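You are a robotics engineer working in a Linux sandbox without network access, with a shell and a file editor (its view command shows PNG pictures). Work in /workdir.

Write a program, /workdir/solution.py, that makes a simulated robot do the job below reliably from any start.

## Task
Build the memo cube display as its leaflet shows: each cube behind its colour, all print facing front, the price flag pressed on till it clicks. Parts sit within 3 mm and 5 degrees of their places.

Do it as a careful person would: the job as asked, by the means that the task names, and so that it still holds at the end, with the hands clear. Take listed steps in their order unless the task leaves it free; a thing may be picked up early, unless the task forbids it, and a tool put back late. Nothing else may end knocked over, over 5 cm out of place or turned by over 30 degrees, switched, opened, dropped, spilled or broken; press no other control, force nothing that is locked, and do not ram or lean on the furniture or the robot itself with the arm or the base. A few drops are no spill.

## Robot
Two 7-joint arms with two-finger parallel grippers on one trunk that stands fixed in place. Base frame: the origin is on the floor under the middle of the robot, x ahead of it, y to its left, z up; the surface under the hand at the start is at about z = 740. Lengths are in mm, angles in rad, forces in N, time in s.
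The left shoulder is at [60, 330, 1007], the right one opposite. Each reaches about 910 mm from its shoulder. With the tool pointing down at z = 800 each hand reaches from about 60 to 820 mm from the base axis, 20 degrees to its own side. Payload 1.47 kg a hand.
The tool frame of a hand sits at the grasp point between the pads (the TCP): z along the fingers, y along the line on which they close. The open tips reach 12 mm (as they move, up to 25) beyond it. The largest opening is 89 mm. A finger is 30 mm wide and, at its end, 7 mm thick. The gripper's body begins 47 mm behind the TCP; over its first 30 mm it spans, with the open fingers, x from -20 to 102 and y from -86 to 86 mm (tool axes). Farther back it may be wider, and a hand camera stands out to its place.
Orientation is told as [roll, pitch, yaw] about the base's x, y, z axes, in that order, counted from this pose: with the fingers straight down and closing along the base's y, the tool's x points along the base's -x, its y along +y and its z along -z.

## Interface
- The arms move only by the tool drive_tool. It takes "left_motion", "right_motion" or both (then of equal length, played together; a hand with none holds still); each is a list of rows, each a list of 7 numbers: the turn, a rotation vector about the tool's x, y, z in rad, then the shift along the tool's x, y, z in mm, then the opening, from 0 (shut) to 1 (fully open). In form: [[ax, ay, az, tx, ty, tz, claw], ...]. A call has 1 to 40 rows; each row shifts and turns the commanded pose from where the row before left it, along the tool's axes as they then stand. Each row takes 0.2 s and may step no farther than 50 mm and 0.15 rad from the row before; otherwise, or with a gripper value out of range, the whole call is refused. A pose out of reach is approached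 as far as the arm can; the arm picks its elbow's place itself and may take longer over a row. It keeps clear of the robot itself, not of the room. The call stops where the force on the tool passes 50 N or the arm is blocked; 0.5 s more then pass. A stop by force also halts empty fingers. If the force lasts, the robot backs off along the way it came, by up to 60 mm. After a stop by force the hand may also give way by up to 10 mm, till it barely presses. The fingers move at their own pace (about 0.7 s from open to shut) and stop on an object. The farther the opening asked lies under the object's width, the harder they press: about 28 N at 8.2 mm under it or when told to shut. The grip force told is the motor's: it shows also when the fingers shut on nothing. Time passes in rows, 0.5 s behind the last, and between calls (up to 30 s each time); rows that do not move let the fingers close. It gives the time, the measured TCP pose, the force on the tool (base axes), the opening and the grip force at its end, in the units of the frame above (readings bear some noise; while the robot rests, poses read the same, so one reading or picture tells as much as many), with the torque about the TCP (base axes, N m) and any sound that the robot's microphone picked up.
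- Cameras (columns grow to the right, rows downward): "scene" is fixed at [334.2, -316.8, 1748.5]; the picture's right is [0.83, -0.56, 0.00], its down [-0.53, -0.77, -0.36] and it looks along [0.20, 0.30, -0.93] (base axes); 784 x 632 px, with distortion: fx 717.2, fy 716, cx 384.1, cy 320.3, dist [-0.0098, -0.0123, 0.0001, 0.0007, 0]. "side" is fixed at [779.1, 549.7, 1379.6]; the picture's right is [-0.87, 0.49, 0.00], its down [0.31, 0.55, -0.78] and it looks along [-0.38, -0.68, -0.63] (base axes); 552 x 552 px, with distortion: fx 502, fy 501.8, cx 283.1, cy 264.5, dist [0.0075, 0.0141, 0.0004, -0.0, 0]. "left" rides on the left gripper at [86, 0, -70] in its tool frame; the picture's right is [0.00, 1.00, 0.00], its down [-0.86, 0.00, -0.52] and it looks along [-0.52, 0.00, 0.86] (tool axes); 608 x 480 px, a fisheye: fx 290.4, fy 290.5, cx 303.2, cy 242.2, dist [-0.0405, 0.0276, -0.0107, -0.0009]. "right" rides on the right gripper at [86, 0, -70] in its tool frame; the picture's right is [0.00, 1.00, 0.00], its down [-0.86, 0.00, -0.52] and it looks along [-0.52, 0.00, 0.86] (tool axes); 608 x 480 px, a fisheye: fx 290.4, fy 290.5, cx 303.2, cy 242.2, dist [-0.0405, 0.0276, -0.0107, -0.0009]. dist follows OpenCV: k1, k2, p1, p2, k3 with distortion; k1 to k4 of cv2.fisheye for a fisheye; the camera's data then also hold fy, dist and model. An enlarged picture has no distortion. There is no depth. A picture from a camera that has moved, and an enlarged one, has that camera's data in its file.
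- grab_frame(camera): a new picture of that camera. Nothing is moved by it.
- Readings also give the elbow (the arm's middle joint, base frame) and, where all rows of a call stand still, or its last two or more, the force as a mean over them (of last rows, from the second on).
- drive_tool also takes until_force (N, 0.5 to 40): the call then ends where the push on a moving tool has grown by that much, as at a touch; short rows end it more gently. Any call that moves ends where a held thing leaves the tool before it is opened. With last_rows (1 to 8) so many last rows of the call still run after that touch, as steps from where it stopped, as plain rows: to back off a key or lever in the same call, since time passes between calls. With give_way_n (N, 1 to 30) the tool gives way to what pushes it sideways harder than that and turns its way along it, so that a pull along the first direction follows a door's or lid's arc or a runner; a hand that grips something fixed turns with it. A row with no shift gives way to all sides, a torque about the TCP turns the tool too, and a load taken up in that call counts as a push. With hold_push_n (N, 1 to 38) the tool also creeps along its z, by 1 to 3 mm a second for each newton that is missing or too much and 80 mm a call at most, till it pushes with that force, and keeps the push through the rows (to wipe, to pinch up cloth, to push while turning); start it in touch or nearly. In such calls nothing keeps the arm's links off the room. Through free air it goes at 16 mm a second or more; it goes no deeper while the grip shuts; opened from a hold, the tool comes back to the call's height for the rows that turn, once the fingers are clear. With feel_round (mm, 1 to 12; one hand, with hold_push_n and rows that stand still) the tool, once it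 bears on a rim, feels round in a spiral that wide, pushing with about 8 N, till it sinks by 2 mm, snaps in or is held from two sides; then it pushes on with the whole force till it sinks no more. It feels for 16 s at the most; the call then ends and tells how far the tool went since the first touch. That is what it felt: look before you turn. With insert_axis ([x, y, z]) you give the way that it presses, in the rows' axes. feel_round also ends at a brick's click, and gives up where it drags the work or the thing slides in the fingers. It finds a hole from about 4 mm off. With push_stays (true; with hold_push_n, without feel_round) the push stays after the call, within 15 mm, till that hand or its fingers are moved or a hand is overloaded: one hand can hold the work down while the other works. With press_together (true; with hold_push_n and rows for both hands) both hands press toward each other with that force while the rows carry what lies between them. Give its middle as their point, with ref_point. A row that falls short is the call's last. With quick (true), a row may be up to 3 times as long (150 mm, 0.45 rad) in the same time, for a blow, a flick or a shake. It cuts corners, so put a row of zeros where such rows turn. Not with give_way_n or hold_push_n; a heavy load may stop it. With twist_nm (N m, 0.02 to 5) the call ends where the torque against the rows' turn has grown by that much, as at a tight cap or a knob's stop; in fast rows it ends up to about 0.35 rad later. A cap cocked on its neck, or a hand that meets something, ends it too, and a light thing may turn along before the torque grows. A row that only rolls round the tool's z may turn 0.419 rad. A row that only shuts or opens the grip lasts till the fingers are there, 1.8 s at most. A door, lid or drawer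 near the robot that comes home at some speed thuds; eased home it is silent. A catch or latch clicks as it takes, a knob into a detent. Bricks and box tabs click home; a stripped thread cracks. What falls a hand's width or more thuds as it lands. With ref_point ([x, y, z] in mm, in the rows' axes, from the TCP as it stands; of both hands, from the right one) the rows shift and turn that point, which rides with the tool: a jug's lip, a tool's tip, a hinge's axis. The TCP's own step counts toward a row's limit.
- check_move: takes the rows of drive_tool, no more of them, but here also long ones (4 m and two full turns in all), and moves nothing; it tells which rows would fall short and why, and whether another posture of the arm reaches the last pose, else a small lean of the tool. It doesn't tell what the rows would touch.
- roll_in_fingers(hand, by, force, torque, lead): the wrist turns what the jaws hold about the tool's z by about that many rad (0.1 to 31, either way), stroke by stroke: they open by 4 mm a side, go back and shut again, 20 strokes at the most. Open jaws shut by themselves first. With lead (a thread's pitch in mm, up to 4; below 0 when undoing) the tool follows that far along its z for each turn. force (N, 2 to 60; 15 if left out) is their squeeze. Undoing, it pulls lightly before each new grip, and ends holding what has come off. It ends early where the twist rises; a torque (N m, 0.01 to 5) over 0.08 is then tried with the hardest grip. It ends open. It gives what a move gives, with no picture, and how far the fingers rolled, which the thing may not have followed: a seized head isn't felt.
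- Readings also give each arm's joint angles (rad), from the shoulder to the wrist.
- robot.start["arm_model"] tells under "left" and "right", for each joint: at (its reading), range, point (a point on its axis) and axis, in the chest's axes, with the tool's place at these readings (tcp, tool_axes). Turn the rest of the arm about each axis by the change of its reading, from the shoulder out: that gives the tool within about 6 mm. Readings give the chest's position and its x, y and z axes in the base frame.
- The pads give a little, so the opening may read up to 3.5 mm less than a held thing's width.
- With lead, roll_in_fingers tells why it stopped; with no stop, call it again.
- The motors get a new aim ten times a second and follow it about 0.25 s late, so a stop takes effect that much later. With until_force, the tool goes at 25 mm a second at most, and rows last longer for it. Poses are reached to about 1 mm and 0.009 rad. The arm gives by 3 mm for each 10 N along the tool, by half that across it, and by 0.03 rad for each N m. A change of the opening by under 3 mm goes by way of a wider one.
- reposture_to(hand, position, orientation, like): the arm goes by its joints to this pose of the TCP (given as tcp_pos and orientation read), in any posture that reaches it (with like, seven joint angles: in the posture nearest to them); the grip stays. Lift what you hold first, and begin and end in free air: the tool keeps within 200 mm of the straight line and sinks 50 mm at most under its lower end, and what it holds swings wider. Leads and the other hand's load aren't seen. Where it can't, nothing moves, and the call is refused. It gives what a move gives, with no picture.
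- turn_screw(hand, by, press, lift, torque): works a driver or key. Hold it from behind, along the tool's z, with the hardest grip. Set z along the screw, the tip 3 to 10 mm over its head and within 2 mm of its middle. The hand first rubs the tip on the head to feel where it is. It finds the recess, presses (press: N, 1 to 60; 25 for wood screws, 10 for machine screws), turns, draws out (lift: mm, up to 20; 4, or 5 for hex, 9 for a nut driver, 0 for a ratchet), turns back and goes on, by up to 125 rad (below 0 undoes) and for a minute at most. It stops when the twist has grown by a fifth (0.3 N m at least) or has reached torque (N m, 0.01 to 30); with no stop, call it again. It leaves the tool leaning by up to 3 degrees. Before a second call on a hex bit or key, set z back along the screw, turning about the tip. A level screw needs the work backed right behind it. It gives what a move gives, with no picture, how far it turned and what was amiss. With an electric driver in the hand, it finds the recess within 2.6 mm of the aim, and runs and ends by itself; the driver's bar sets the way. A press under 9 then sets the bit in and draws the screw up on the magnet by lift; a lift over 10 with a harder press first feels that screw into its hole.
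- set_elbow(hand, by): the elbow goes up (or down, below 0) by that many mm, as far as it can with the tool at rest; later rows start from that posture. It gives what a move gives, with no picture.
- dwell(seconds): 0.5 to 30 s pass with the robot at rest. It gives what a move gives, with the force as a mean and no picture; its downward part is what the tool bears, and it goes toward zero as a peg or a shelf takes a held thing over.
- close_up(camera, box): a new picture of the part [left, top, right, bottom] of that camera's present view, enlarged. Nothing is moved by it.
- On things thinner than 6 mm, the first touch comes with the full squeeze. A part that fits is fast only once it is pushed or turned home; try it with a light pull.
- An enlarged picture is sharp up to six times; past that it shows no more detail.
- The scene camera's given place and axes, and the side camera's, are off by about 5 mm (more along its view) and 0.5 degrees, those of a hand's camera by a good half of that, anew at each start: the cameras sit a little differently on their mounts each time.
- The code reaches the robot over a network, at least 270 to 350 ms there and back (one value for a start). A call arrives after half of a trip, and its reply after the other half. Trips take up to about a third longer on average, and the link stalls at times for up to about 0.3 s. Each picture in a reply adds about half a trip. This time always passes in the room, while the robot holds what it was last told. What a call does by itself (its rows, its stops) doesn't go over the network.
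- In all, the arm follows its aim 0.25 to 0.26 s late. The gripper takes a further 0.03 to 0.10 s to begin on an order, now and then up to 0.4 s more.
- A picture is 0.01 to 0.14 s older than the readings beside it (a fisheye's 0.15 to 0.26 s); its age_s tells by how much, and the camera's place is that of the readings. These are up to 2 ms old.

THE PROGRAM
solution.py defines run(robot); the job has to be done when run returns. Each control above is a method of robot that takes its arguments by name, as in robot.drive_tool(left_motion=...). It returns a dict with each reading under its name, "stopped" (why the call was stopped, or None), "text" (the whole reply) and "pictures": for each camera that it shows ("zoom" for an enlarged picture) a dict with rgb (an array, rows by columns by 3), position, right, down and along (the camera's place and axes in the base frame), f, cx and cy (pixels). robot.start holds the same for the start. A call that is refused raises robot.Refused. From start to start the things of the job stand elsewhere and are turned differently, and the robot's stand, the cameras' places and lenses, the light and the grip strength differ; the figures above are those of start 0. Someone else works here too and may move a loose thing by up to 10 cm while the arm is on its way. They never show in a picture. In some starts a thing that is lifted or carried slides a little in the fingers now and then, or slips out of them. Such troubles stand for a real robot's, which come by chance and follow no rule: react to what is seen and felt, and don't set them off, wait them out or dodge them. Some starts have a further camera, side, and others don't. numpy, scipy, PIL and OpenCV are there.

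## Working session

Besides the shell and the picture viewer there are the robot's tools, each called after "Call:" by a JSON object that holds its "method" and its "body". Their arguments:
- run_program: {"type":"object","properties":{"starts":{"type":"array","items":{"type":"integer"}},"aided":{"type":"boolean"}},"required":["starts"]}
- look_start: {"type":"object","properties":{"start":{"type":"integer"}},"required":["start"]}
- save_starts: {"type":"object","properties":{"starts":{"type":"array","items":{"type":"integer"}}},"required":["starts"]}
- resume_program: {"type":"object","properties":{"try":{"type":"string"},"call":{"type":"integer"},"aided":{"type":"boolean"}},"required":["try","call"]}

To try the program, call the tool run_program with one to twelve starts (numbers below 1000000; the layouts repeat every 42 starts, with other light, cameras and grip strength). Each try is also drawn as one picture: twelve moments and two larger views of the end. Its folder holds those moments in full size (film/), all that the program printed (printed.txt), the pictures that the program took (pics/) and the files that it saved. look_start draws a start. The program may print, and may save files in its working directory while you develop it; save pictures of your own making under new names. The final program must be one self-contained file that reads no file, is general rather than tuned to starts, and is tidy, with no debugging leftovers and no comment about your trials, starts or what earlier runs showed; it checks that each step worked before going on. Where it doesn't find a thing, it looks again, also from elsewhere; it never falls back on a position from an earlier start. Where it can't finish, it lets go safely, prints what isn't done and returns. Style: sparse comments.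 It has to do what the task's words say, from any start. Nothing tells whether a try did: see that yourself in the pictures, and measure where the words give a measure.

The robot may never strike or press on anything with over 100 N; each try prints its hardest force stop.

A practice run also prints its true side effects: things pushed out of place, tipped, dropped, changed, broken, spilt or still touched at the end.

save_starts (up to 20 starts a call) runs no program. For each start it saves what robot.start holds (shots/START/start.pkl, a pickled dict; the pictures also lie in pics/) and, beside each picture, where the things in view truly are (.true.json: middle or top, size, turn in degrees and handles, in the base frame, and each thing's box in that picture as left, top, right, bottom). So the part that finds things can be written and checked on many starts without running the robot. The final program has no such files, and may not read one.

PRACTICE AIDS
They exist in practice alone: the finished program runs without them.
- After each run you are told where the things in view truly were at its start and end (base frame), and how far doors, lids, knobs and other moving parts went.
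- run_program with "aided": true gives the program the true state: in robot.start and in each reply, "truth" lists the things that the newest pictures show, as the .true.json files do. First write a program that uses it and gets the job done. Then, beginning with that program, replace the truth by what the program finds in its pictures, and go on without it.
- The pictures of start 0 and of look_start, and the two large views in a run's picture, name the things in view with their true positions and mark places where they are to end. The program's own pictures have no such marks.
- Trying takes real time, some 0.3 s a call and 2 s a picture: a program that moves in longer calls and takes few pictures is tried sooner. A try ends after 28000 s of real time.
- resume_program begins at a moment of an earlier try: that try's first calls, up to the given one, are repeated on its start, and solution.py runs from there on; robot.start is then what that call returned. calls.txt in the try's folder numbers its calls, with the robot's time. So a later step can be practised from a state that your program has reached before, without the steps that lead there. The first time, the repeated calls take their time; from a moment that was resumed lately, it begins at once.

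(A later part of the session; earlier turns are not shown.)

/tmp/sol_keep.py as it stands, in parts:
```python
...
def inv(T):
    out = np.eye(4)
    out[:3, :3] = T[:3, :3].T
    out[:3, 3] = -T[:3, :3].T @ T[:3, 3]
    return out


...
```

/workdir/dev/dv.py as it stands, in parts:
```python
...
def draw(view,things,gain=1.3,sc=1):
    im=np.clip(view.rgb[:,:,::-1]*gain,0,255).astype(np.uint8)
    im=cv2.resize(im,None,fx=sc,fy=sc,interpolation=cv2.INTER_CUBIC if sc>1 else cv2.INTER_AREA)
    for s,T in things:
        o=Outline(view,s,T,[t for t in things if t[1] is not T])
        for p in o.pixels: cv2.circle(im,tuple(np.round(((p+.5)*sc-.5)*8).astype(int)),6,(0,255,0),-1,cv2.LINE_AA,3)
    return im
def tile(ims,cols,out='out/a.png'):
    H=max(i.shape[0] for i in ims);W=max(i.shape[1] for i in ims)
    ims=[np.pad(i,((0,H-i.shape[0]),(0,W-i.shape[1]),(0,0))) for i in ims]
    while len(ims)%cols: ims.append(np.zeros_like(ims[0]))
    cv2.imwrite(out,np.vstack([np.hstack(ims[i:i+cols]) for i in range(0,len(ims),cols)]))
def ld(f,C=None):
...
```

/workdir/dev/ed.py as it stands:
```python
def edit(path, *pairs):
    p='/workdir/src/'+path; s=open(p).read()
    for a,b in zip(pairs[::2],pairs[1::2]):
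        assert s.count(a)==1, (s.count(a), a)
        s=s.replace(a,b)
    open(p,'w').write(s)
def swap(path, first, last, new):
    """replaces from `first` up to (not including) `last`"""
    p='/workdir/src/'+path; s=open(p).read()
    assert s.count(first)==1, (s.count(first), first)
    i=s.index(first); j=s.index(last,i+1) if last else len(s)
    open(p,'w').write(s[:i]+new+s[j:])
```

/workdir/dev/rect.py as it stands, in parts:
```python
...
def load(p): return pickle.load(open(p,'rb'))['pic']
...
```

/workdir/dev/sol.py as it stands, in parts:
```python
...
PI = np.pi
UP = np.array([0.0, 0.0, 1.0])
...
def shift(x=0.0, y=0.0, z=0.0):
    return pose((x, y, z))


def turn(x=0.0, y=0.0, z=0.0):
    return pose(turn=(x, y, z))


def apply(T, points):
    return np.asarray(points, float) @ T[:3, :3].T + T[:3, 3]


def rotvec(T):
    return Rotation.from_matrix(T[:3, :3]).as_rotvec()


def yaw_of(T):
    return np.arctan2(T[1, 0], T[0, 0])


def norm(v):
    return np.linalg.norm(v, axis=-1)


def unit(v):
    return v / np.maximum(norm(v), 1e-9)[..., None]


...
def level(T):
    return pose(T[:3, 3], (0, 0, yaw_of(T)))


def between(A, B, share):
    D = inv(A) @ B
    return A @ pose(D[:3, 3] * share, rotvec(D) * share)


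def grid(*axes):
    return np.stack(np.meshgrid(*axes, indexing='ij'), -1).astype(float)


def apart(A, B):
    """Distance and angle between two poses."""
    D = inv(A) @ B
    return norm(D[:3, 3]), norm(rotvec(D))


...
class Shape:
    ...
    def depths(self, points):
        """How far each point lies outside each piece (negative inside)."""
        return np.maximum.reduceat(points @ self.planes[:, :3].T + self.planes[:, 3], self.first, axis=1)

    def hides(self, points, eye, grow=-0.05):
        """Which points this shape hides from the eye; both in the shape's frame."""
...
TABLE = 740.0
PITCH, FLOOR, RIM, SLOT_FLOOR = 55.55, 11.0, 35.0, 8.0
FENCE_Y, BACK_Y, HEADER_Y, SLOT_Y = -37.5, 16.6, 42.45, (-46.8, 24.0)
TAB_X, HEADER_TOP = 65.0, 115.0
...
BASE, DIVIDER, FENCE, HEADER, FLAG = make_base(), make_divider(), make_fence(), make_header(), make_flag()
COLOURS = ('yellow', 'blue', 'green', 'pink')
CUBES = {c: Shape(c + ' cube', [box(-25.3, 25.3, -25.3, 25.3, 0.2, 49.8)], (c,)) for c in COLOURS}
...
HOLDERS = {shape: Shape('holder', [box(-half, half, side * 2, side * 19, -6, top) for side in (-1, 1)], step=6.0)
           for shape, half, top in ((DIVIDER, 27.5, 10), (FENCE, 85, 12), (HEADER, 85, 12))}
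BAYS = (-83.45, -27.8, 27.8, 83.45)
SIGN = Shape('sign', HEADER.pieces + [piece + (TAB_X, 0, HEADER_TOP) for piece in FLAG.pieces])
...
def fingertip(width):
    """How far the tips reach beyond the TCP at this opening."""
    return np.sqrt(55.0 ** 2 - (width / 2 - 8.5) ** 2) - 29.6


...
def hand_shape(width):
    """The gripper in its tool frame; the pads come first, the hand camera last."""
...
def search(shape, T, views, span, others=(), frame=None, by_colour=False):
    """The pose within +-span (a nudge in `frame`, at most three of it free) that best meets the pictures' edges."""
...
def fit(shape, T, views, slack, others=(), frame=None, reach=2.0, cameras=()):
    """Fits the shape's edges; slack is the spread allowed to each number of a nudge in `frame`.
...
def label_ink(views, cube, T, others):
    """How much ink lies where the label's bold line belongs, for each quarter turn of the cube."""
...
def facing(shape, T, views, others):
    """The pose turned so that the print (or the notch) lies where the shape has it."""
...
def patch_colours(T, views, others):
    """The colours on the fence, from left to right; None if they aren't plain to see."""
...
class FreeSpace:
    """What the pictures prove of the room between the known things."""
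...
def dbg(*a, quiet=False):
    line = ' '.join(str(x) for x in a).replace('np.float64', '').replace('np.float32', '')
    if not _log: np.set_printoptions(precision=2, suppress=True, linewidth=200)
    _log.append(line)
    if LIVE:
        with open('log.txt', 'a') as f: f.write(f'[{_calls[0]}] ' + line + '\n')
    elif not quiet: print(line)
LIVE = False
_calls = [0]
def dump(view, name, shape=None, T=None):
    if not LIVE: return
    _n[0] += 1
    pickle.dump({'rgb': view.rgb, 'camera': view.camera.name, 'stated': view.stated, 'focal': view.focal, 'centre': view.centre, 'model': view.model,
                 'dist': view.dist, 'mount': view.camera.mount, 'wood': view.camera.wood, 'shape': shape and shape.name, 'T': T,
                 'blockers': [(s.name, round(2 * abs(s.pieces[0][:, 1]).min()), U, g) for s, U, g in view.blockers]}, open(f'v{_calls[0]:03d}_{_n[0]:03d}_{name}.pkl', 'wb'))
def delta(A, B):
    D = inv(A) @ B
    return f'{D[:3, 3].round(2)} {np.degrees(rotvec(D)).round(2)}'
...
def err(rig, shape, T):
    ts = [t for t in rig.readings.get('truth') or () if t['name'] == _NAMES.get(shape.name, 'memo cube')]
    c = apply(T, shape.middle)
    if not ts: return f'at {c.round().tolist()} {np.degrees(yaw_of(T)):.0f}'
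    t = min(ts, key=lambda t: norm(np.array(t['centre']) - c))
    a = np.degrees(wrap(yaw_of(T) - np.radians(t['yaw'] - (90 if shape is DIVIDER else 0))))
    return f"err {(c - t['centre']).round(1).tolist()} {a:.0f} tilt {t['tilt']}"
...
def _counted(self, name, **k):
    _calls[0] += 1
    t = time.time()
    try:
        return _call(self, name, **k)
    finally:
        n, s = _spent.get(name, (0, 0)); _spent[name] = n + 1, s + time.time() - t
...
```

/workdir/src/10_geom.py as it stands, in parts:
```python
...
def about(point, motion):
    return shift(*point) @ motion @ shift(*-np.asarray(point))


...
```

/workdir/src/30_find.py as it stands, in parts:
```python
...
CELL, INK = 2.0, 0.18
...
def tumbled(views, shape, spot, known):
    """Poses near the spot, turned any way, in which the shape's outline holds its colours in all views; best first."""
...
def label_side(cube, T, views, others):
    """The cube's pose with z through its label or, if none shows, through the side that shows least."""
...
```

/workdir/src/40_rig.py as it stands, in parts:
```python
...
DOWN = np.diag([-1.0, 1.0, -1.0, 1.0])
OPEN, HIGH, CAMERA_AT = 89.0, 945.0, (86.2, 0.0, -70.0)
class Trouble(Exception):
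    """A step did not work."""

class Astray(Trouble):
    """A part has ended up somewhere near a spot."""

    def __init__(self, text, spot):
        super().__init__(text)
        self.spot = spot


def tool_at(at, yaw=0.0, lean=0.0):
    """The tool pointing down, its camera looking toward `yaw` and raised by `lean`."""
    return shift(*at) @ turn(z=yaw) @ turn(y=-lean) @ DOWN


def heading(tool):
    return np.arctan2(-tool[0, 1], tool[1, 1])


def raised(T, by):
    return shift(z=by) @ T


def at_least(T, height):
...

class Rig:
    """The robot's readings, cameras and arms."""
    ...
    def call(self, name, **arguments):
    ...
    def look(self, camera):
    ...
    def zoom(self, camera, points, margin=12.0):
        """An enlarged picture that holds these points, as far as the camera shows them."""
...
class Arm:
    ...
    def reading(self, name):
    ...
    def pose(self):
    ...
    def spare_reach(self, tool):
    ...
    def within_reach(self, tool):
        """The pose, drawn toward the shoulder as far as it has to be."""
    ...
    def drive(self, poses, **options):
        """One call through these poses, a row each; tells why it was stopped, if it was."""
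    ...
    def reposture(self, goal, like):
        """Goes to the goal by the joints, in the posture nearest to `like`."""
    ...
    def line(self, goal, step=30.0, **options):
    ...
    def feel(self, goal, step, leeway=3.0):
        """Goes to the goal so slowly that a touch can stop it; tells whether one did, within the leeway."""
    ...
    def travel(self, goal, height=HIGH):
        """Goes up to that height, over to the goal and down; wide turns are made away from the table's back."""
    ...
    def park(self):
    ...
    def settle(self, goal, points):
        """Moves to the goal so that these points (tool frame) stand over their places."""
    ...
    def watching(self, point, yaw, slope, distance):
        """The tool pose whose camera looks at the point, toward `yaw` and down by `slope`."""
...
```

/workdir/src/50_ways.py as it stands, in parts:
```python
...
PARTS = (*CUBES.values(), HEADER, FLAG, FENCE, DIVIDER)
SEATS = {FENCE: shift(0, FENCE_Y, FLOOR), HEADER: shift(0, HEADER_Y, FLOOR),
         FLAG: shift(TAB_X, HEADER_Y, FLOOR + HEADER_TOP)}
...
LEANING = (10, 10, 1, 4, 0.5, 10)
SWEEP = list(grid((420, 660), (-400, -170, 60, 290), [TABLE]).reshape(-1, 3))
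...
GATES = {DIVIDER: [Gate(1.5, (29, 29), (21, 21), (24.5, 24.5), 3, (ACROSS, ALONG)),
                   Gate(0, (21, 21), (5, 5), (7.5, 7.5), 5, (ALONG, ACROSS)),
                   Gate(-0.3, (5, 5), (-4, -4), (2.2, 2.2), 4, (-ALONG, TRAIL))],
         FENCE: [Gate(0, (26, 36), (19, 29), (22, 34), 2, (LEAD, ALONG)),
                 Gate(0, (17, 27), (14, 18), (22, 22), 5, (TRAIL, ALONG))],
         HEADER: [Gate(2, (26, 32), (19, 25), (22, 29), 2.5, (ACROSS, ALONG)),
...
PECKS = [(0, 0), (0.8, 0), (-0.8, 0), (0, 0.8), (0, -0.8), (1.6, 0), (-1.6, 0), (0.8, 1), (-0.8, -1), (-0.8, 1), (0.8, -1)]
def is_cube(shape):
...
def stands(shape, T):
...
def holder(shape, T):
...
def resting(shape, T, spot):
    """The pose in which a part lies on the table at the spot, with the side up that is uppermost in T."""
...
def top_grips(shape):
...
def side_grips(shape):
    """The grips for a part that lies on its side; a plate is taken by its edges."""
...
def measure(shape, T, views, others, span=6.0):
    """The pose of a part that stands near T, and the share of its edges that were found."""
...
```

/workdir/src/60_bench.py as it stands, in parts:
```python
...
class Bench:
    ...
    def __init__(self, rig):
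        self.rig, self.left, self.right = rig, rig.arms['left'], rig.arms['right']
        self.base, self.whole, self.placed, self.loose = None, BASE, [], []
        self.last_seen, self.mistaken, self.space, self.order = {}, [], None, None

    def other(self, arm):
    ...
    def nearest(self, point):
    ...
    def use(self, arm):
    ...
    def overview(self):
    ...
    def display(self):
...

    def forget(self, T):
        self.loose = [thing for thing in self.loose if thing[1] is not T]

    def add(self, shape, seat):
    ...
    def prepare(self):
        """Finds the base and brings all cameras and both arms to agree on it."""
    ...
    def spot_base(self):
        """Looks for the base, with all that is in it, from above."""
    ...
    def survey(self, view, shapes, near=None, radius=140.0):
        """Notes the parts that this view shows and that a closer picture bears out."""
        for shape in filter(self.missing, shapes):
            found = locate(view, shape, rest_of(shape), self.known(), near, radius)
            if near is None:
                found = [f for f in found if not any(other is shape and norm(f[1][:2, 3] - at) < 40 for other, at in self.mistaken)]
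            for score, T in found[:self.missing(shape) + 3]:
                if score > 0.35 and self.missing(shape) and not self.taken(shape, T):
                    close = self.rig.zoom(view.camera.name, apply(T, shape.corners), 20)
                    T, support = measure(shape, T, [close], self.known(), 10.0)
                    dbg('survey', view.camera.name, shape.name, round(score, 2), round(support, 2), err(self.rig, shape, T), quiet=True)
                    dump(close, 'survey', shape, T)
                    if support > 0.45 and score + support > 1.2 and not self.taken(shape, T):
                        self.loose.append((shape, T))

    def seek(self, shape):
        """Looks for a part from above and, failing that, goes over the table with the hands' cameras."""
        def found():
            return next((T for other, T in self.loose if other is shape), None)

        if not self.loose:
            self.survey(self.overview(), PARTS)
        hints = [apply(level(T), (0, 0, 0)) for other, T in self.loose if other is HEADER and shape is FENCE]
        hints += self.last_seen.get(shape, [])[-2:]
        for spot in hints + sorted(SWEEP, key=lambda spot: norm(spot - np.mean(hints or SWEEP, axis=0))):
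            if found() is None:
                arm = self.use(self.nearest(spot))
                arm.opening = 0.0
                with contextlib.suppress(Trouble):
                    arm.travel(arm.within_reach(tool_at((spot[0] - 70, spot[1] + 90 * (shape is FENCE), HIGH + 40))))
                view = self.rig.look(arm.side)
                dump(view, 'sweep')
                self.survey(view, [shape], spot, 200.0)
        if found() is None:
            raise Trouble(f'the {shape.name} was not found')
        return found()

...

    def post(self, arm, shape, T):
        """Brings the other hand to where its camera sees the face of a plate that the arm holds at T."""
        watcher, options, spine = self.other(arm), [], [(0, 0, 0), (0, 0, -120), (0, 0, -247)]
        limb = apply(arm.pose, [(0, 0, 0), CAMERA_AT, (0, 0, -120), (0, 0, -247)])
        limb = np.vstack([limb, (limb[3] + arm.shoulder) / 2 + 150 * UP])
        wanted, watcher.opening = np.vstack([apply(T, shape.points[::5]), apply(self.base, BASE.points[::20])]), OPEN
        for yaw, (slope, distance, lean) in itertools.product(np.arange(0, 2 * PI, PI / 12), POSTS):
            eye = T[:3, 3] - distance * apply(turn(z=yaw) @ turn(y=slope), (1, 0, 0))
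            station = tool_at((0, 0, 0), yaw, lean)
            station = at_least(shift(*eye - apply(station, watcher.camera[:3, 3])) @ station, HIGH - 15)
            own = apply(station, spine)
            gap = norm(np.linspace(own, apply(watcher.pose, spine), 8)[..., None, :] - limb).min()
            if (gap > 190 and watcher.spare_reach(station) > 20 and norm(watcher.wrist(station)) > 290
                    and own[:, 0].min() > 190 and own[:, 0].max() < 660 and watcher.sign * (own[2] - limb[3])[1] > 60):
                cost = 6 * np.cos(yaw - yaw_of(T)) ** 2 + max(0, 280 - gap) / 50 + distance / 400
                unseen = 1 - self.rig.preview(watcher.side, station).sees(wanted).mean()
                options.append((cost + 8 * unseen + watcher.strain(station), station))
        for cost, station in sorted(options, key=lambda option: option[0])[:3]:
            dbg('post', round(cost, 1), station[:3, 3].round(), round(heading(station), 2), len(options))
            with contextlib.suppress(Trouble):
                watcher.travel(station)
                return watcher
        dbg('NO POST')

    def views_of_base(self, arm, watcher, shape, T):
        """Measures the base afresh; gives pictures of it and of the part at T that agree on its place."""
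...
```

```bash
cd /workdir/dev && python3 - <<'E'
from ed import *
edit('60_bench.py','''        self.last_seen, self.mistaken, self.space, self.order = {}, [], None, None
''','''        self.last_seen, self.drops = collections.defaultdict(list), collections.defaultdict(list)
        self.mistaken, self.space, self.order = [], None, None
''',
'''                        self.loose.append((shape, T))

    def seek''','''                        self.note(shape, T)

    def seek''',
'''    def forget(self, T):''','''    def note(self, shape, T):
        self.loose.append((shape, T))
        self.last_seen[shape].append(apply(T, shape.middle))

    def forget(self, T):''')
swap('60_bench.py','    def seek(','    def post(','''    def sightings(self, shape, drops_first):
        """Looks ever more widely for a part; yields its pose, or None, after each close look."""
        def noted():
            while guesses := [T for other, T in self.loose if other is shape]:
                yield self.inspect(shape, guesses[0])

        fallen = (self.hunt(shape, spot) for spot in self.drops[shape][:-4:-1])
        yield from itertools.chain(fallen if drops_first else (), noted(), fallen)
        self.survey(self.overview(), PARTS)
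        yield from noted()
        hints = self.last_seen[shape][:-3:-1] + self.last_seen[HEADER][-1:] * (shape is FENCE)
        spots = hints + sorted(SWEEP, key=lambda spot: norm(spot - np.mean(hints or SWEEP, axis=0)))
        for spot in spots:
            arm = self.use(self.nearest(spot))
            arm.opening = 0.0
            with contextlib.suppress(Trouble):
                arm.travel(arm.within_reach(tool_at((spot[0] - 70, spot[1] + 90 * (shape is FENCE), HIGH + 40))))
            view = self.rig.look(arm.side)
            dump(view, 'sweep')
            self.survey(view, [shape], spot, 200.0)
            yield from noted()
        for spot in spots:
            yield self.hunt(shape, spot)

    def find(self, shape, drops_first=False):
        T = next((T for T in self.sightings(shape, drops_first) if T is not None), None)
        if T is None:
            raise Hopeless(f'the {shape.name} was not found')
        return T

    def inspect(self, shape, guess):
        """Looks from two sides at a part that should stand there; gives its pose, facing the right way."""
        arm = self.use(self.nearest(guess[:3, 3]))
        self.forget(guess)
        height = HIGH + 60 * (shape is HEADER)
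        tool = min((at_least(level(guess) @ grip.hold, height) for grip in top_grips(shape) if not grip.cost), key=arm.strain)
        views, wides, arm.opening = [], [], 0.0
        for side in (-1, 1):
            eye = apply(tool @ shift(y=150 * side), arm.camera[:3, 3])
            hidden = [other.hides(apply(inv(U) @ guess, shape.skin), apply(inv(U), eye)) for other, U in self.known()]
            arm.travel(arm.within_reach(tool @ shift(y=side * (150 if np.any(hidden, 0).mean() < 0.4 else 20))))
            wides.append(self.rig.look(arm.side))
            views.append(self.rig.zoom(arm.side, apply(guess, shape.corners)))
        T, _ = measure(shape, guess, views, self.known())
        others = self.known() + holder(shape, T)
        T, support = fit(shape, facing(shape, T, views, others), views, LEANING, others)
        dbg('inspect', shape.name, round(support, 2), err(self.rig, shape, T))
        for view in views: dump(view, 'inspect', shape, T)
        if support < 0.45:
            self.mistaken.append((shape, guess[:2, 3]))
            return None
        if is_cube(shape) and label_ink(views, shape, T, others).max() < INK:
            return self.hunt(shape, T[:3, 3])
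        if shape is FENCE:
            self.order = patch_colours(T, views, others) or self.order
        self.note(shape, T)
        for other, U in self.loose[:-1]:
            if norm(U[:2, 3] - T[:2, 3]) < 130:
                V, support = measure(other, U, wides, self.known(U))
                dbg('  neighbour', other.name, round(support, 2), err(self.rig, other, V))
                self.forget(U)
                self.loose += [(other, V)] * bool(support > 0.4)
        self.survey(wides[-1], [shape], T[:3, 3], 100.0)
        self.map_space(wides)
        return T

    def map_space(self, views):
        holders = [block for other, U in self.loose for block in holder(other, U)]
        self.space = FreeSpace([*views, self.rig.look('scene')], self.known() + holders)

    def circle(self, spot, distance):
        """Takes a hand's camera round the spot; yields its name at each stop."""
        arm = self.use(self.nearest(spot))
        arm.opening, bearing = 0.0, np.arctan2(*(spot - arm.shoulder)[1::-1])
        for yaw in (0.6, 2.3, 4.0):
            tool = arm.watching(spot, bearing + arm.sign * yaw, 1.1, distance)
            tool = shift(*unit((spot - tool[:3, 3]) * (1, 1, 0)) * -25) @ tool
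            beyond = apply(tool, [(0, 0, 0), CAMERA_AT])[:, 0].max() - 740
            with contextlib.suppress(Trouble):
                arm.travel(arm.within_reach(at_least(shift(x=-max(beyond, 0)) @ tool, HIGH)))
            yield arm.side

    def hunt(self, shape, spot):
        """Looks round a spot for a part that may lie any way; gives its pose."""
        spot, known = np.array([*spot[:2], TABLE + 15]), self.known()
        wides = [self.rig.look(camera) for camera in self.circle(spot, 360)]
        guesses = tumbled(wides, shape, spot, known)
        for view in wides: dump(view, 'hunt', shape, guesses[0][1], known=known, spot=spot)
        for score, guess in guesses[:2]:
            dbg('hunt', shape.name, round(score, 2), err(self.rig, shape, guess), np.degrees(np.arccos(guess[2, 2])).round())
            if score < 0.35:
                break
            views = [self.rig.zoom(camera, apply(guess, shape.corners), 15)
                     for camera in self.circle(apply(guess, shape.middle), 230 + shape.radius / 2)]
            T, support = measure_fallen(shape, guess, views, known)
            dbg('hunted', round(support, 2), err(self.rig, shape, T), np.degrees(np.arccos(T[2, 2])).round())
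            for view in views: dump(view, 'hunted', shape, T, known=known, guess=guess)
            if support > 0.5:
                self.note(shape, T)
                self.map_space(wides)
                return T
        return None

    def check(self, arm, shape, T, others):
        """Sees that the part is still at T; gives its pose afresh."""
        view, others = [self.rig.zoom(arm.side, apply(T, shape.corners))], others + holder(shape, T)
        frame = shift(*apply(T, shape.middle))
        U = search(shape, T, view, (3, 3, 0, 0, 0, 2), others, frame)
        U, support = fit(shape, U, view, (2, 2, 0.3, 0.4, 0.4, 2), others, frame)
        dbg('check', round(support, 2), delta(T, U))
        dump(view[0], 'check', shape, U)
        if support < 0.45:
            raise Trouble(f'the {shape.name} has moved')
        return U

''')
edit('60_bench.py','''    def post(self, arm, shape, T):
        """Brings the other hand to where its camera sees the face of a plate that the arm holds at T."""
        watcher, options, spine = self.other(arm), [], [(0, 0, 0), (0, 0, -120), (0, 0, -247)]
''','''    def post(self, arm):
        """Brings the other hand to where its camera sees the face of the plate that the arm holds."""
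        shape, T, watcher = arm.load, arm.carried, self.other(arm)
        options, spine = [], [(0, 0, 0), (0, 0, -120), (0, 0, -247)]
''',"        dbg('NO POST')\n","        dbg('NO POST')\n        return None\n",
'''                found = [f for f in found if not any(other is shape and norm(f[1][:2, 3] - at) < 40 for other, at in self.mistaken)]
''','''                wrong = [spot for other, spot in self.mistaken if other is shape]
                found = [(score, T) for score, T in found if all(norm(T[:2, 3] - spot) > 40 for spot in wrong)]
''')
edit('40_rig.py','''class Astray(Trouble):''','''class Hopeless(Trouble):
    """Another try would not help."""


class Astray(Trouble):''')
open('/workdir/src/50_ways.py','a').write('''

def measure_fallen(shape, T, views, others):
    """The pose of a part that lies any way near T, and the share of its edges that were found."""
    centre = shape.skin.mean(0)

    def refine(T, reach):
        return fit(shape, T, views, (5, 5, 5, 10, 10, 10), others, T @ shift(*centre), reach)

    T = refine(T, 4.0)[0]
    flips = [refine(T @ about(centre, turn(*PI * axis)), 3.0) for axis in np.eye(4, 3)]
    dbg('flips', [round(support, 2) for _, support in flips])
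    T, support = max(flips, key=lambda found: found[1])
    if is_cube(shape):
        T = label_side(shape, T, views, others)
    return T if shape in (DIVIDER, HEADER) else facing(shape, T, views, others), support
''')
open('/workdir/src/70_job.py','w').write('''

# ---------------------------------------------------------------- handling the parts

class Hands(Bench):
    """Picks parts up, turns them upright and sets them down."""

    def __init__(self, rig):
        super().__init__(rig)
        self.stands = {}

    def crowding(self, tool, width, things, unknown=True):
        """A penalty for how near the hand comes to the other things."""
        hand = hand_shape(round(width))
        points = apply(tool, np.vstack([hand.skin, hand.points[::2]]))
        away, least = points[:, 2] - TABLE + 5, 9.0
        for shape, T in things:
            local = apply(inv(T), points)
            near = ((local > shape.low - 9) & (local < shape.high + 9)).all(1)
            if near.any():
                away[near] = np.minimum(away[near], shape.depths(local[near]).min(1) + 1)
                least = min(least, hand.depths(apply(inv(tool) @ T, shape.points)).min())
        low = points[points[:, 2] < 900]
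        doubt = np.clip(7 - self.space.room(low), 0, 9) if unknown and len(low) else 0
        return (np.sum(np.clip(9 - away, 0, 9) ** 3 / 400 + 3 * (away < 0.5)) + np.sum(doubt ** 3 / 600)
                + 40 * np.clip(2 - least, 0, 4))

    def choose(self, shape, T, goal=None, giver=None):
        """The best way to take the part from T, or from the giver, (and to the goal): its cost, the arm and the grip."""
        arms, things, options = (self.left, self.right), self.known(T), []
        if giver:
            arms, things = [self.other(giver)], [(hand_shape(round(giver.width)), giver.pose)]
        for arm, grip in itertools.product(arms, top_grips(shape) + side_grips(shape)):
            direct = grip.side is UP and goal is not None
            tools = [T @ grip.hold] + ([goal @ grip.hold] if direct else [])
            slant = np.arccos(np.clip([(T[:3, :3] @ grip.side)[2], -tools[0][2, 2]], -1, 1))
            if slant.max() > 0.95 or direct and abs(grip.hold[1, 1]) < 0.9:
                continue
            if min(arm.spare_reach(raised(tool, 50)) for tool in tools) > 3:
                cost = grip.cost + sum(map(arm.strain, tools)) + (arm is not self.nearest(T[:3, 3])) + 20 * slant[0] ** 2
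                cost += self.crowding(tools[0], grip.width + 10, things)
                if direct:
                    cost += self.crowding(raised(tools[1], 20 * (shape is FENCE)), grip.width + 8, self.display()[1:], False)
                options.append((cost, arm, grip))
        options.sort(key=lambda option: option[0])
        dbg('options', [(round(c, 1), a.side[0], g.hold[:3, 3].round().tolist(), g.width) for c, a, g in options[:3]])
        return options[0] if options else (np.inf, None, None)

    def take(self, arm, shape, T, grip, others):
        """Comes to the part from the grip's side and shuts the fingers on it."""
        if arm is None:
            raise Trouble(f'no hand can take the {shape.name}')
        arm.opening, edges = grip.width + 10, grip.side is not UP and shape in HOLDERS
        arm.travel(arm.within_reach(shift(*T[:3, :3] @ grip.side * 85) @ T @ grip.hold))
        T = self.check(arm, shape, T, others)
        T = level(T) if stands(shape, T) and shape not in HOLDERS else T
        tool, out = T @ grip.hold, T[:3, :3] @ grip.side
        over = shift(*out * (((shape.corners - grip.hold[:3, 3]) @ grip.side).max() + 36)) @ tool
        arm.feel(over, 5.0)
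        arm.settle(over, [(0, 0, 20)])
        # The tips go forward as the fingers shut; at a plate's edges they are to end on what it lies on.
        advance = fingertip(grip.width) - fingertip(arm.opening)
        way = out @ (tool - arm.pose)[:3, 3] - (advance + 2) * edges
        if arm.feel(shift(*out * way) @ arm.aim, 1.5 if edges else 3.0, 3.0 + 3 * edges):
            dbg('touched', delta(tool, arm.pose), arm.reading('ft_force'))
            arm.line(shift(*out * (advance - 0.5 * edges)) @ arm.aim)
        self.check(arm, shape, T, others)
        arm.grip(max(0.0, grip.width - 12))
        dbg('grip', arm.width, arm.reading('grasp_force'), arm.reading('ft_force'), delta(tool, arm.pose))
        if abs(arm.width - grip.width + 0.3) > 1.5 + grip.width / 20:
            arm.grip(grip.width + 10)
            raise Trouble(f'the {shape.name} is not in the fingers')
        arm.load, arm.held, arm.span = shape, inv(grip.hold), grip.width
        arm.held[[0, 2], 3] = (inv(arm.pose) @ T)[[0, 2], 3]

    def pick(self, arm, shape, T, grip):
        self.forget(T)
        if stands(shape, T):
            self.stands[shape] = T
        self.take(arm and self.use(arm), shape, T, grip, self.known())
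        arm.line(shift(*T[:3, :3] @ grip.side * 25) @ arm.aim, 5.0)

    def hand_over(self, giver, goal):
        """Turns upright what one hand holds from the side and takes it from above with the other; gives that hand."""
        shape, hold = giver.load, inv(giver.held)
        start = tool_at((450, giver.sign * 120, 1060), heading(giver.aim))
        giver.travel(start, start[2, 3])
        posture, shown = giver.reading('joint angles'), turn(z=-giver.sign * PI / 2 - np.arctan2(*hold[1::-1, 2])) @ hold
        shown[:3, 3] = 450, 0, 1040
        giver.reposture(shown, posture)
        try:
            T = giver.carried
            _, taker, grip = self.choose(shape, T, goal, giver)
            if taker is None:
                raise Trouble(f'the {shape.name} cannot be handed over')
            views, taker.opening = [], 0.0
            for aside in (130, 0):
                taker.travel(shift(0, -giver.sign * aside, 85) @ T @ grip.hold)
                views.append(self.rig.zoom(taker.side, apply(T, shape.corners), 20))
            frame = T @ shift(*apply(hold, (0, 0, 20)))
            for span in ((8, 8, 8, 0, 0, 0), (0, 0, 0, 15, 8, 8), (4, 4, 4, 0, 0, 0)):
                T = search(shape, T, views, span, frame=frame)
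            T, support = fit(shape, T, views, (3, 3, 3, 4, 4, 4), frame=frame)
            dbg('shown', round(support, 2), delta(giver.carried, T), err(self.rig, shape, T))
            for view in views: dump(view, 'shown', shape, T)
            self.take(taker, shape, T, grip, [])
            giver.load = None
            giver.grip(giver.span + 12)
            giver.line(giver.aim @ shift(z=-90), 15.0)
        finally:
            self.other(giver).travel(shift(0, -giver.sign * 180, 60) @ level_tool(self.other(giver).aim))
            giver.reposture(start, posture)
        return self.use(taker)

    def release(self, arm):
        arm.load = None
        arm.grip(arm.span + 8)
        arm.line(raised(arm.aim, 70), 20.0)

    def free_spot(self, shape, T, hold):
        """A place on the table with room for the part and for the hand that holds it so."""
        spots = grid(range(330, 640, 15), range(-330, 330, 15), [TABLE]).reshape(-1, 3)
        room = np.minimum(FreeSpace([self.rig.look('scene')], []).room(spots), shape.radius + 45)
        tools = [raised(resting(shape, T, spot) @ hold, 60) for spot in spots]
        reach = np.array([min(arm.spare_reach(tool) for arm in (self.left, self.right)) for tool in tools])
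        return spots[np.argmax(room + np.minimum(reach, 30) - norm(spots - self.base[:3, 3]) / 50)]

    def set_down(self, arm, T):
        """Lowers what the arm holds to T, till it touches, and lets go."""
        self.carry(arm, raised(T, 25))
        arm.line(raised(arm.aim, -32), 2.0, until_force=4)
        self.release(arm)

    def put_away(self, arm):
        """Frees the hand: an upright part goes back to where it stood, any other onto the table."""
        shape, T = arm.load, arm.carried
        if T[2, 2] > 0.9 and shape in self.stands:
            T = self.stands[shape]
        else:
            T = resting(shape, T, self.free_spot(shape, T, inv(arm.held)))
        self.drops[shape].append(apply(T, shape.middle))
        self.set_down(self.use(arm), T)

    def carry(self, arm, goal):
        """Takes the held part to the goal, just over what stands on the way."""
        shape, start, floor = arm.load, arm.aim @ arm.held, TABLE + 75
        stops = np.array([(min(T[0, 3], x), T[1, 3], floor) for T in (start, goal) for x in (540, np.inf)])
        way = np.linspace(stops[:, None], stops, 8).reshape(-1, 3)
        for other, T in self.known():
            skin = apply(T, other.skin)
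            if norm(skin[:, None, :2] - way[:, :2]).min() < shape.radius + 30:
                floor = max(floor, skin[:, 2].max() + 14)
        if self.space.room(way).min() < 30:
            floor = max(floor, TABLE + 140)
        dbg('carry', round(floor))
        tool = goal @ inv(arm.held)
        hanging = tool[2, 3] - apply(goal, shape.corners)[:, 2].min()
        arm.travel(arm.within_reach(tool), 0 if apart(start, goal)[0] < 70 else floor + hanging)

    def relay(self, shape, T):
        """Stands a cube on a free spot, label up, from which it can be taken to its bay."""
        _, arm, grip = self.choose(shape, T)
        self.overview()
        spot = self.free_spot(shape, T, grip.hold if arm else DOWN)
        dbg('relay', spot)
        self.pick(arm, shape, T, grip)
        if grip.side is not UP:
            arm = self.hand_over(arm, None)
        T = resting(shape, arm.carried, spot)
        self.set_down(arm, T)
        self.note(shape, T)


# ---------------------------------------------------------------- the job

class Job(Hands):
    def sight(self, arm, watcher):
        """Measures the base and how the part lies in the hand now; gives the views of the base."""
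        shape, T, others, slack = arm.load, arm.carried, self.display(), np.full(6, 0.01)
        of_base = self.views_of_base(arm, watcher, shape, T)
        frame, views = T @ shift(*apply(inv(arm.held), (0, 0, 15))), [] if shape is FLAG else of_base[1:]
        if shape is FLAG:
            slack[::2] = 0.15, 4, 1
        elif views or is_cube(shape):
            slack[::2] = 4
        if shape is not HEADER:
            slack[1::2] = 1, 0.5, 1
            views = [self.rig.zoom(arm.side, apply(T, shape.corners), 8), *views]
            T = search(shape, T, views[:1], (0, 1.4, 0, 0, 0, 0.7), frame=frame)
        slid = T
        for span in ((12, 0, 12, 0, 14, 0), (3, 0, 3, 0, 3, 0)):
            slid = search(shape, slid, views[-1:], np.multiply(span, slack > 0.2), others, frame, shape is HEADER)
        T, support = max((fit(shape, U, views, slack, others, frame) for U in (T, slid)), key=lambda found: found[1])
        dbg('in hand', round(support, 2), delta(arm.carried, T), err(self.rig, shape, T))
        for view in views: dump(view, 'held', shape, T)
        arm.held = inv(arm.pose) @ T
        return of_base

    def insert(self, arm, goal):
        """Takes the part through its gates, lifting it and trying beside where it meets a rim."""
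        shape, held = arm.load, arm.held
        side, half = -1 if shape is DIVIDER else np.sign(held[0, 0]), shape.high[0]
        ends = np.array([(side * half, 0, 0), (-side * half, 0, 0)])

        def tool(inward, lead_y, trail_y, lead_z, trail_z):
            slant = np.array([0, trail_z - lead_z, lead_y - trail_y]) * side / (2 * half)
            return goal @ pose((-side * inward, (lead_y + trail_y) / 2, (lead_z + trail_z) / 2), slant) @ inv(held)

        first = tool(GATES[shape][0].inward, 0, 0, *np.add(GATES[shape][0].before, 2))
        arm.settle(first, apply(held, ends[:1]))
        fix, offset, clear = arm.aim @ inv(first), np.zeros(3), 0.0
        for gate in GATES[shape]:
            for steps in PECKS:
                aside = offset + np.dot(steps, gate.ways)
                start, end = (fix @ tool(aside[0] + gate.inward, *aside[1:], *z) for z in (gate.before, gate.after))
                start = at_least(start, clear)
                arm.follow([at_least(arm.aim, start[2, 3]), start, start])
                count = int(np.subtract(gate.before, gate.after).max() / (2 if gate.before[0] > 15 > gate.after[1] else 1))
                stopped = arm.drive([between(start, end, (i + 1) / count) for i in range(count)], until_force=gate.force)
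                heights = apply(inv(goal) @ arm.carried, ends)[:, 2]
                dbg('  peck', steps, (apply(inv(goal) @ arm.carried, ends) - ends).round(1).tolist(), bool(stopped), arm.reading('ft_force') @ goal[:3, :3], arm.reading('ft_torque') @ goal[:3, :3])
                free = not stopped and arm.reading('ft_force')[2] < 2
                if free and heights.max() < -3:
                    raise Trouble(f'the {shape.name} met no seat')
                if free and gate.after[0] > 0 or (heights < gate.passed).all():
                    offset, clear = aside, 0.0
                    break
                clear = arm.pose[2, 3] + 2
            else:
                raise Trouble(f'the {shape.name} did not go in')

    def click(self, arm, goal, force):
        """Presses the flag on, holding it over its place against the arm's give, till it snaps."""
        place = arm.pose
        for _ in range(16):
            if self.rig.snaps > self.snaps or arm.reading('ft_force')[2] > force:
                break
            arm.line(shift(*(place - arm.pose)[:2, 3], -2.5) @ arm.aim)
            dbg('  click', (inv(goal) @ arm.carried)[:3, 3].round(1), (arm.aim - arm.pose)[:3, 3].round(1), arm.reading('ft_force') @ goal[:3, :3])
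            if (inv(goal) @ arm.carried)[2, 3] < -5 and arm.reading('ft_force')[2] < 3:
                raise Trouble('the price flag missed the tab')
        arm.line(raised(place, arm.pose[2, 3] - place[2, 3]))

    def board_in(self, views, shape, others=()):
        """The pose of the header board, which may lean in its slot."""
        board, others = self.base @ SEATS[HEADER], [thing for thing in self.display() if thing[0] is not HEADER] + list(others)
        tries = [search(shape, board, views, (2, 0, 0, 5, 0, 0), others)] + [board @ turn(lean) for lean in (-0.035, 0, 0.035)]
        T, support = max((fit(shape, T, views, (1, 0.5, 0.5, 4, 0.3, 0.5), others) for T in tries), key=lambda found: found[1])
        dbg('board', round(support, 2), delta(board, T))
        for view in views: dump(view, 'board', HEADER, T)
        return T

    def straighten(self, arm, watcher):
        """Lets go of the flag with the board upright, and takes hold again while it leans."""
        lean = 0.0
        for attempt in range(4):
            tool = self.base @ shift(y=-lean) @ SEATS[FLAG] @ inv(arm.held)
            if attempt:
                arm.opening = 26.0
                arm.line(raised(tool, 60))
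                arm.feel(raised(tool, 8), 4.0)
                arm.grip(0.0)
            arm.settle(raised(tool, arm.pose[2, 3] - tool[2, 3]), [(0, 0, 0)])
            self.release(arm)
            board = self.board_in(self.views_of_base(arm, watcher, FLAG, self.base @ SEATS[FLAG]), SIGN)
            off = apply(inv(self.base) @ board, (0, 0, HEADER_TOP + 32))[1] - HEADER_Y
            dbg('lean', round(off, 1))
            if abs(off) < 1.8:
                break
            lean += 0.7 * np.sign(off)

    def press(self, arm, point, yaw):
        """Presses on a spot with the shut fingers; tells how far above it they stopped."""
        tool = min((tool_at(point, yaw + d) @ shift(z=-fingertip(0)) for d in (0, PI)), key=arm.strain)
        arm.opening = 0.0
        arm.travel(raised(tool, 32), tool[2, 3] + 60)
        arm.line(raised(tool, -3), 2.0, until_force=8)
        over = arm.pose[2, 3] - tool[2, 3]
        dbg('press', round(over, 1), arm.reading('ft_force'))
        arm.line(raised(arm.aim, 60))
        return over

    def fit_fence(self, arm, watcher, views):
        T = facing(FENCE, arm.carried, views[1:] or views, self.display())
        self.order = patch_colours(T, views[1:] or views, self.display()) or self.order
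        if watcher and apart(T, arm.carried)[1] > 1:
            arm.held = inv(arm.pose) @ T
            raise Trouble('the fence faces the wrong way')
        self.insert(arm, self.base @ SEATS[FENCE])
        self.sight(arm, watcher)
        ends = apply(inv(self.base @ SEATS[FENCE]) @ arm.carried, [(-113, 0, 0), (113, 0, 0)])
        dbg('ends', ends.round(1).tolist())
        if ends[:, 2].max() > 22.5:
            raise Trouble('the fence rests on a wall')

    def fit_flag(self, arm, views):
        goal = self.board_in(views, HEADER, [(FLAG, arm.carried)]) @ shift(TAB_X, 0, HEADER_TOP)
        self.snaps = self.rig.snaps
        self.insert(arm, goal)
        for force in (30, 40):
            self.click(arm, goal, force)
            if self.rig.snaps > self.snaps:
                return
        if (inv(goal) @ arm.carried)[2, 3] > 2:
            raise Trouble('the price flag did not click')
        print('the price flag is down on its tab, but no click was heard')

    def carry_in(self, arm, seat):
        """Brings the held part over its seat, measures both and fits it in; gives the hand that watched."""
        shape, watcher = arm.load, None
        above = seat @ shift(z=GATES[shape][0].before[0] + (40 if shape is FENCE else 24))
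        for _ in range(6):
            try:
                if watcher and apart(arm.carried, self.base @ above)[1] > 1:
                    watcher = watcher.park()
                self.carry(arm, self.base @ above)
                watcher = watcher or (None if is_cube(shape) else self.post(arm))
                try:
                    views = self.sight(arm, watcher)
                except Trouble:
                    watcher = None
                    self.spot_base()
                    raise
                if shape is FENCE:
                    self.fit_fence(arm, watcher, views)
                elif shape is FLAG:
                    self.fit_flag(arm, views)
                else:
                    self.insert(arm, self.base @ seat)
                return watcher
            except Trouble as trouble:
                if not arm.load:
                    raise
                print(trouble)
                dbg('TROUBLE', trouble)
        raise Trouble(f'the {shape.name} is put back')

    def seated(self, shape, seat, T):
        distance, angle = apart(self.base @ seat @ shift(*shape.middle), T @ shift(*shape.middle))
        return distance < 3.2 and angle < 0.07

    def mount(self, shape, seat, drops_first):
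        """Finds a part, fits it into its seat and sees that it sits there."""
        dbg('====', shape.name, round(self.rig.readings['time_s']))
        T = self.find(shape, drops_first)
        if shape is not FLAG and self.seated(shape, seat, T):
            return self.forget(T)
        cost, arm, grip = self.choose(shape, T, self.base @ seat)
        if is_cube(shape) and (cost > 30 or grip.side is not UP):
            self.relay(shape, T)
            T = self.find(shape)
            cost, arm, grip = self.choose(shape, T, self.base @ seat)
        self.pick(arm, shape, T, grip)
        if grip.side is not UP:
            arm = self.hand_over(arm, self.base @ seat)
        watcher = self.carry_in(arm, seat)
        if shape is FLAG:
            return self.straighten(arm, watcher)
        self.release(arm)
        if shape is FENCE:
            self.press(arm, apply(self.base @ seat, (BAYS[1], 0, 24)), yaw_of(self.base))
        views = self.views_of_base(arm, watcher, shape, self.base @ seat)
        tries = self.base @ seat, search(shape, self.base @ seat, views, (0, 0, 8, 4, 4, 0), self.display())
        T, support = max((fit(shape, U, views, (1, 1, 3, 3, 3, 1), self.display()) for U in tries), key=lambda found: found[1])
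        dbg('placed', round(support, 2), delta(self.base @ seat, T), err(self.rig, shape, T))
        for view in views: dump(view, 'after', shape, T)
        if support < 0.5 or not self.seated(shape, seat, T):
            raise Astray(f'the {shape.name} does not sit right', apply(T, shape.middle))

    def read_fence(self):
        """Looks at the mounted fence from the front for the order of its colours."""
        T = self.base @ SEATS[FENCE]
        for aside, arm in itertools.product((0, 0.5, -0.5), (self.left, self.right)):
            tool = arm.watching(T[:3, 3], yaw_of(T) + PI / 2 + aside, 1.0, 280)
            with contextlib.suppress(Trouble):
                self.use(arm).travel(arm.within_reach(at_least(tool, HIGH - 15)))
                self.order = patch_colours(T, [self.rig.zoom(arm.side, apply(T, FENCE.corners))], self.display()[:-1])
            if self.order:
                return
        raise Trouble('the colours on the fence were not read')

    def recover(self):
        """Frees and parks both hands."""
        self.loose = [thing for thing in self.loose if stands(*thing)]
        for arm in (self.left, self.right):
            with contextlib.suppress(Trouble):
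                arm.line(at_least(arm.aim, HIGH - 40), 20.0)
        for arm in (self.left, self.right):
            with contextlib.suppress(Trouble):
                if arm.load:
                    self.put_away(arm)
        for arm in (self.left, self.right, self.left):
            with contextlib.suppress(Trouble):
                arm.park()

    def step(self, shape, seat):
        for attempt in range(7):
            try:
                self.mount(shape, seat, drops_first=attempt % 2 == 1)
                return self.add(shape, seat)
            except Trouble as trouble:
                print(trouble)
                dbg('TROUBLE', trouble)
                if isinstance(trouble, Astray):
                    self.drops[shape].append(trouble.spot)
                self.recover()
                if isinstance(trouble, Hopeless):
                    break
        raise Trouble(f'the {shape.name} is not in place')

    def build(self):
        self.prepare()
        for x in (-PITCH, 0, PITCH):
            self.step(DIVIDER, pose((x, np.mean(SLOT_Y), SLOT_FLOOR), (0, 0, -PI / 2)))
        self.step(FENCE, SEATS[FENCE])
        if self.order is None:
            self.read_fence()
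        for colour, x in zip(self.order, BAYS):
            self.step(CUBES[colour], shift(x, (FENCE_Y + 1.5 + BACK_Y) / 2, FLOOR))
        self.step(HEADER, SEATS[HEADER])
        self.step(FLAG, SEATS[FLAG])
        self.overview()


def run(robot):
    job = Job(Rig(robot))
    try:
        job.build()
    except Trouble as trouble:
        print('not finished:', trouble)
''')
edit('70_job.py',"""            self.other(giver).travel(shift(0, -giver.sign * 180, 60) @ level_tool(self.other(giver).aim))
            giver.reposture(start, posture)
""","""            clear = raised(self.other(giver).aim, 70)
            self.other(giver).travel(shift(y=giver.sign * min(0, -200 - giver.sign * clear[1, 3])) @ clear, clear[2, 3])
            giver.reposture(start, posture)
""","        self.stands = {}\n","        self.origins, self.snaps = {}, 0\n","self.stands[shape] = T","self.origins[shape] = T",
"shape in self.stands:","shape in self.origins:","T = self.stands[shape]","T = self.origins[shape]")
s=open('dbg.py').read()
s=s.replace("def dump(view, name, shape=None, T=None):","def dump(view, name, shape=None, T=None, known=None, **more):")
s=s.replace("'shape': shape and shape.name, 'T': T,","'shape': shape and shape.name, 'T': T, 'known': [(s.name, U) for s, U in known or ()], 'truth': _rig[0].readings.get('truth') if known else None, **more,")
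s=s.replace("    _calls[0] += 1\n","    _calls[0] += 1; _rig[:] = [self]\n").replace("_calls = [0]\n","_calls = [0]\n_rig = []\n")
open('dbg.py','w').write(s)
E
cat > /workdir/dev/drop.py <<'E'


# ---- development only: lets parts go on their way, to practise picking them up again
DROP = globals().get('DROP', ('divider', 'fence', 'cube', 'header', 'flag'))
_done = set()
_carry = Job.carry
def _dropping(self, arm, goal):
    kind = arm.load.name.split()[-1]
    rng = np.random.default_rng(int(abs(self.base[0, 3]) * 1000) + len(_done))
    if kind not in DROP or kind in _done or kind == 'divider' and len(self.placed) < int(self.base[1, 3]) % 3:
        return _carry(self, arm, goal)
    _done.add(kind)
    follow = arm.follow
    def short(poses, **k):
        del arm.follow
        n = int(rng.integers(2, len(poses) - 1)) if rng.random() < 0.6 else int(rng.integers(2, min(6, len(poses) - 1)))
        rows, last = [], arm.aim
        for i, T in enumerate(poses[:min(n + 2, 40)]):
            step, last = inv(last) @ T, T
            rows.append([float(v) for v in (*rotvec(step), *step[:3, 3], (arm.opening if i < n else arm.span + 25) / OPEN)])
        start, name, arm.load = arm.aim, arm.load.name, None
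        arm.rig.call('drive_tool', **{f'{arm.side}_motion': rows})
        arm.aim, back = last, (start - arm.pose)[:3, 3]
        dbg('DROPPED', name, n, len(poses), arm.pose[:3, 3].round())
        raise Astray(f'the {name} was let go', arm.pose[:3, 3] + unit(back) * min(norm(back), 60))
    arm.follow = short
    return _carry(self, arm, goal)
Job.carry = _dropping
def _step(self, shape, seat):
    for attempt in range(4):
        try:
            self.mount(shape, seat, drops_first=attempt % 2 == 1)
            dbg('DONE', shape.name)
            return self.add(shape, seat)
        except Trouble as trouble:
            dbg('TROUBLE', trouble)
            if isinstance(trouble, Astray):
                self.drops[shape].append(trouble.spot)
            self.recover()
            if isinstance(trouble, Hopeless):
                break
    print('SKIPPED', shape.name); dbg('SKIPPED', shape.name)
    self.order = self.order or list(COLOURS)
Job.step = _step
def _find(self, shape, drops_first=False):
    T = next((T for T in itertools.islice(self.sightings(shape, drops_first), 3) if T is not None), None)
    if T is None:
        raise Hopeless(f'the {shape.name} was not found')
    return T
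Job.find = _find
def _build(self):
    self.prepare()
    for x in (-PITCH, 0, PITCH):
        self.step(DIVIDER, pose((x, np.mean(SLOT_Y), SLOT_FLOOR), (0, 0, -PI / 2)))
    self.step(FENCE, SEATS[FENCE])
    for colour, x in list(zip(self.order, BAYS))[1:2]:
        self.step(CUBES[colour], shift(x, (FENCE_Y + 1.5 + BACK_Y) / 2, FLOOR))
    self.step(HEADER, SEATS[HEADER])
    self.step(FLAG, SEATS[FLAG])
    self.overview()
Job.build = _build
E
cd /workdir && dev/build.sh dev/drop.py && cd dev && cat > t10.py <<'E'
from dv import *
import sol
# the fallen divider of start 11, in the saved sweep views
fs=sorted(glob.glob('/workdir/runs/019_start11/v*sweep.pkl'))
vs=[ld(f) for f in fs]; spot=np.array([560,-130,755.])
vs=sorted(vs[:10],key=lambda v:norm(v.eye[:2]+(60,0)-spot[:2]))
print([v.eye.round() for v in vs])
vs=[vs[0],vs[2],vs[3]]
t=time.time(); g=tumbled(vs,DIVIDER,spot,[(BASE,pose((439,-108,740),(0,0,np.radians(-18))))]); print(time.time()-t)
for s,T in g[:4]: print(round(s,2),apply(T,DIVIDER.middle),T[2,:3])
T,s=measure_fallen(DIVIDER,g[0][1],vs,[]); print(s,apply(T,DIVIDER.middle),T[2,:3])
tile([draw(v,[(DIVIDER,T)]) for v in vs],3,'/workdir/out/a.png')
E
python3 t10.py
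```

```text
[array([ 471., -122., 1053.]), array([ 470., -123., 1052.]), array([ 505., -169., 1053.]), array([ 472., -201., 1054.]), array([ 503.,   62., 1059.]), array([ 264., -168., 1053.]), array([ 504., -398., 1051.]), array([ 260.,   57., 1054.]), array([ 263., -399., 1052.]), array([ 502.,  286., 1059.])]
2.926616907119751
0.89 [ 597.29 -130.59  762.83] [-0.05 -1.   -0.07]
flips [(0.57), (0.73), (0.64), (0.59)]
0.7279752704791345 [ 599.97 -129.02  756.61] [ 0.02 -1.    0.04]
```

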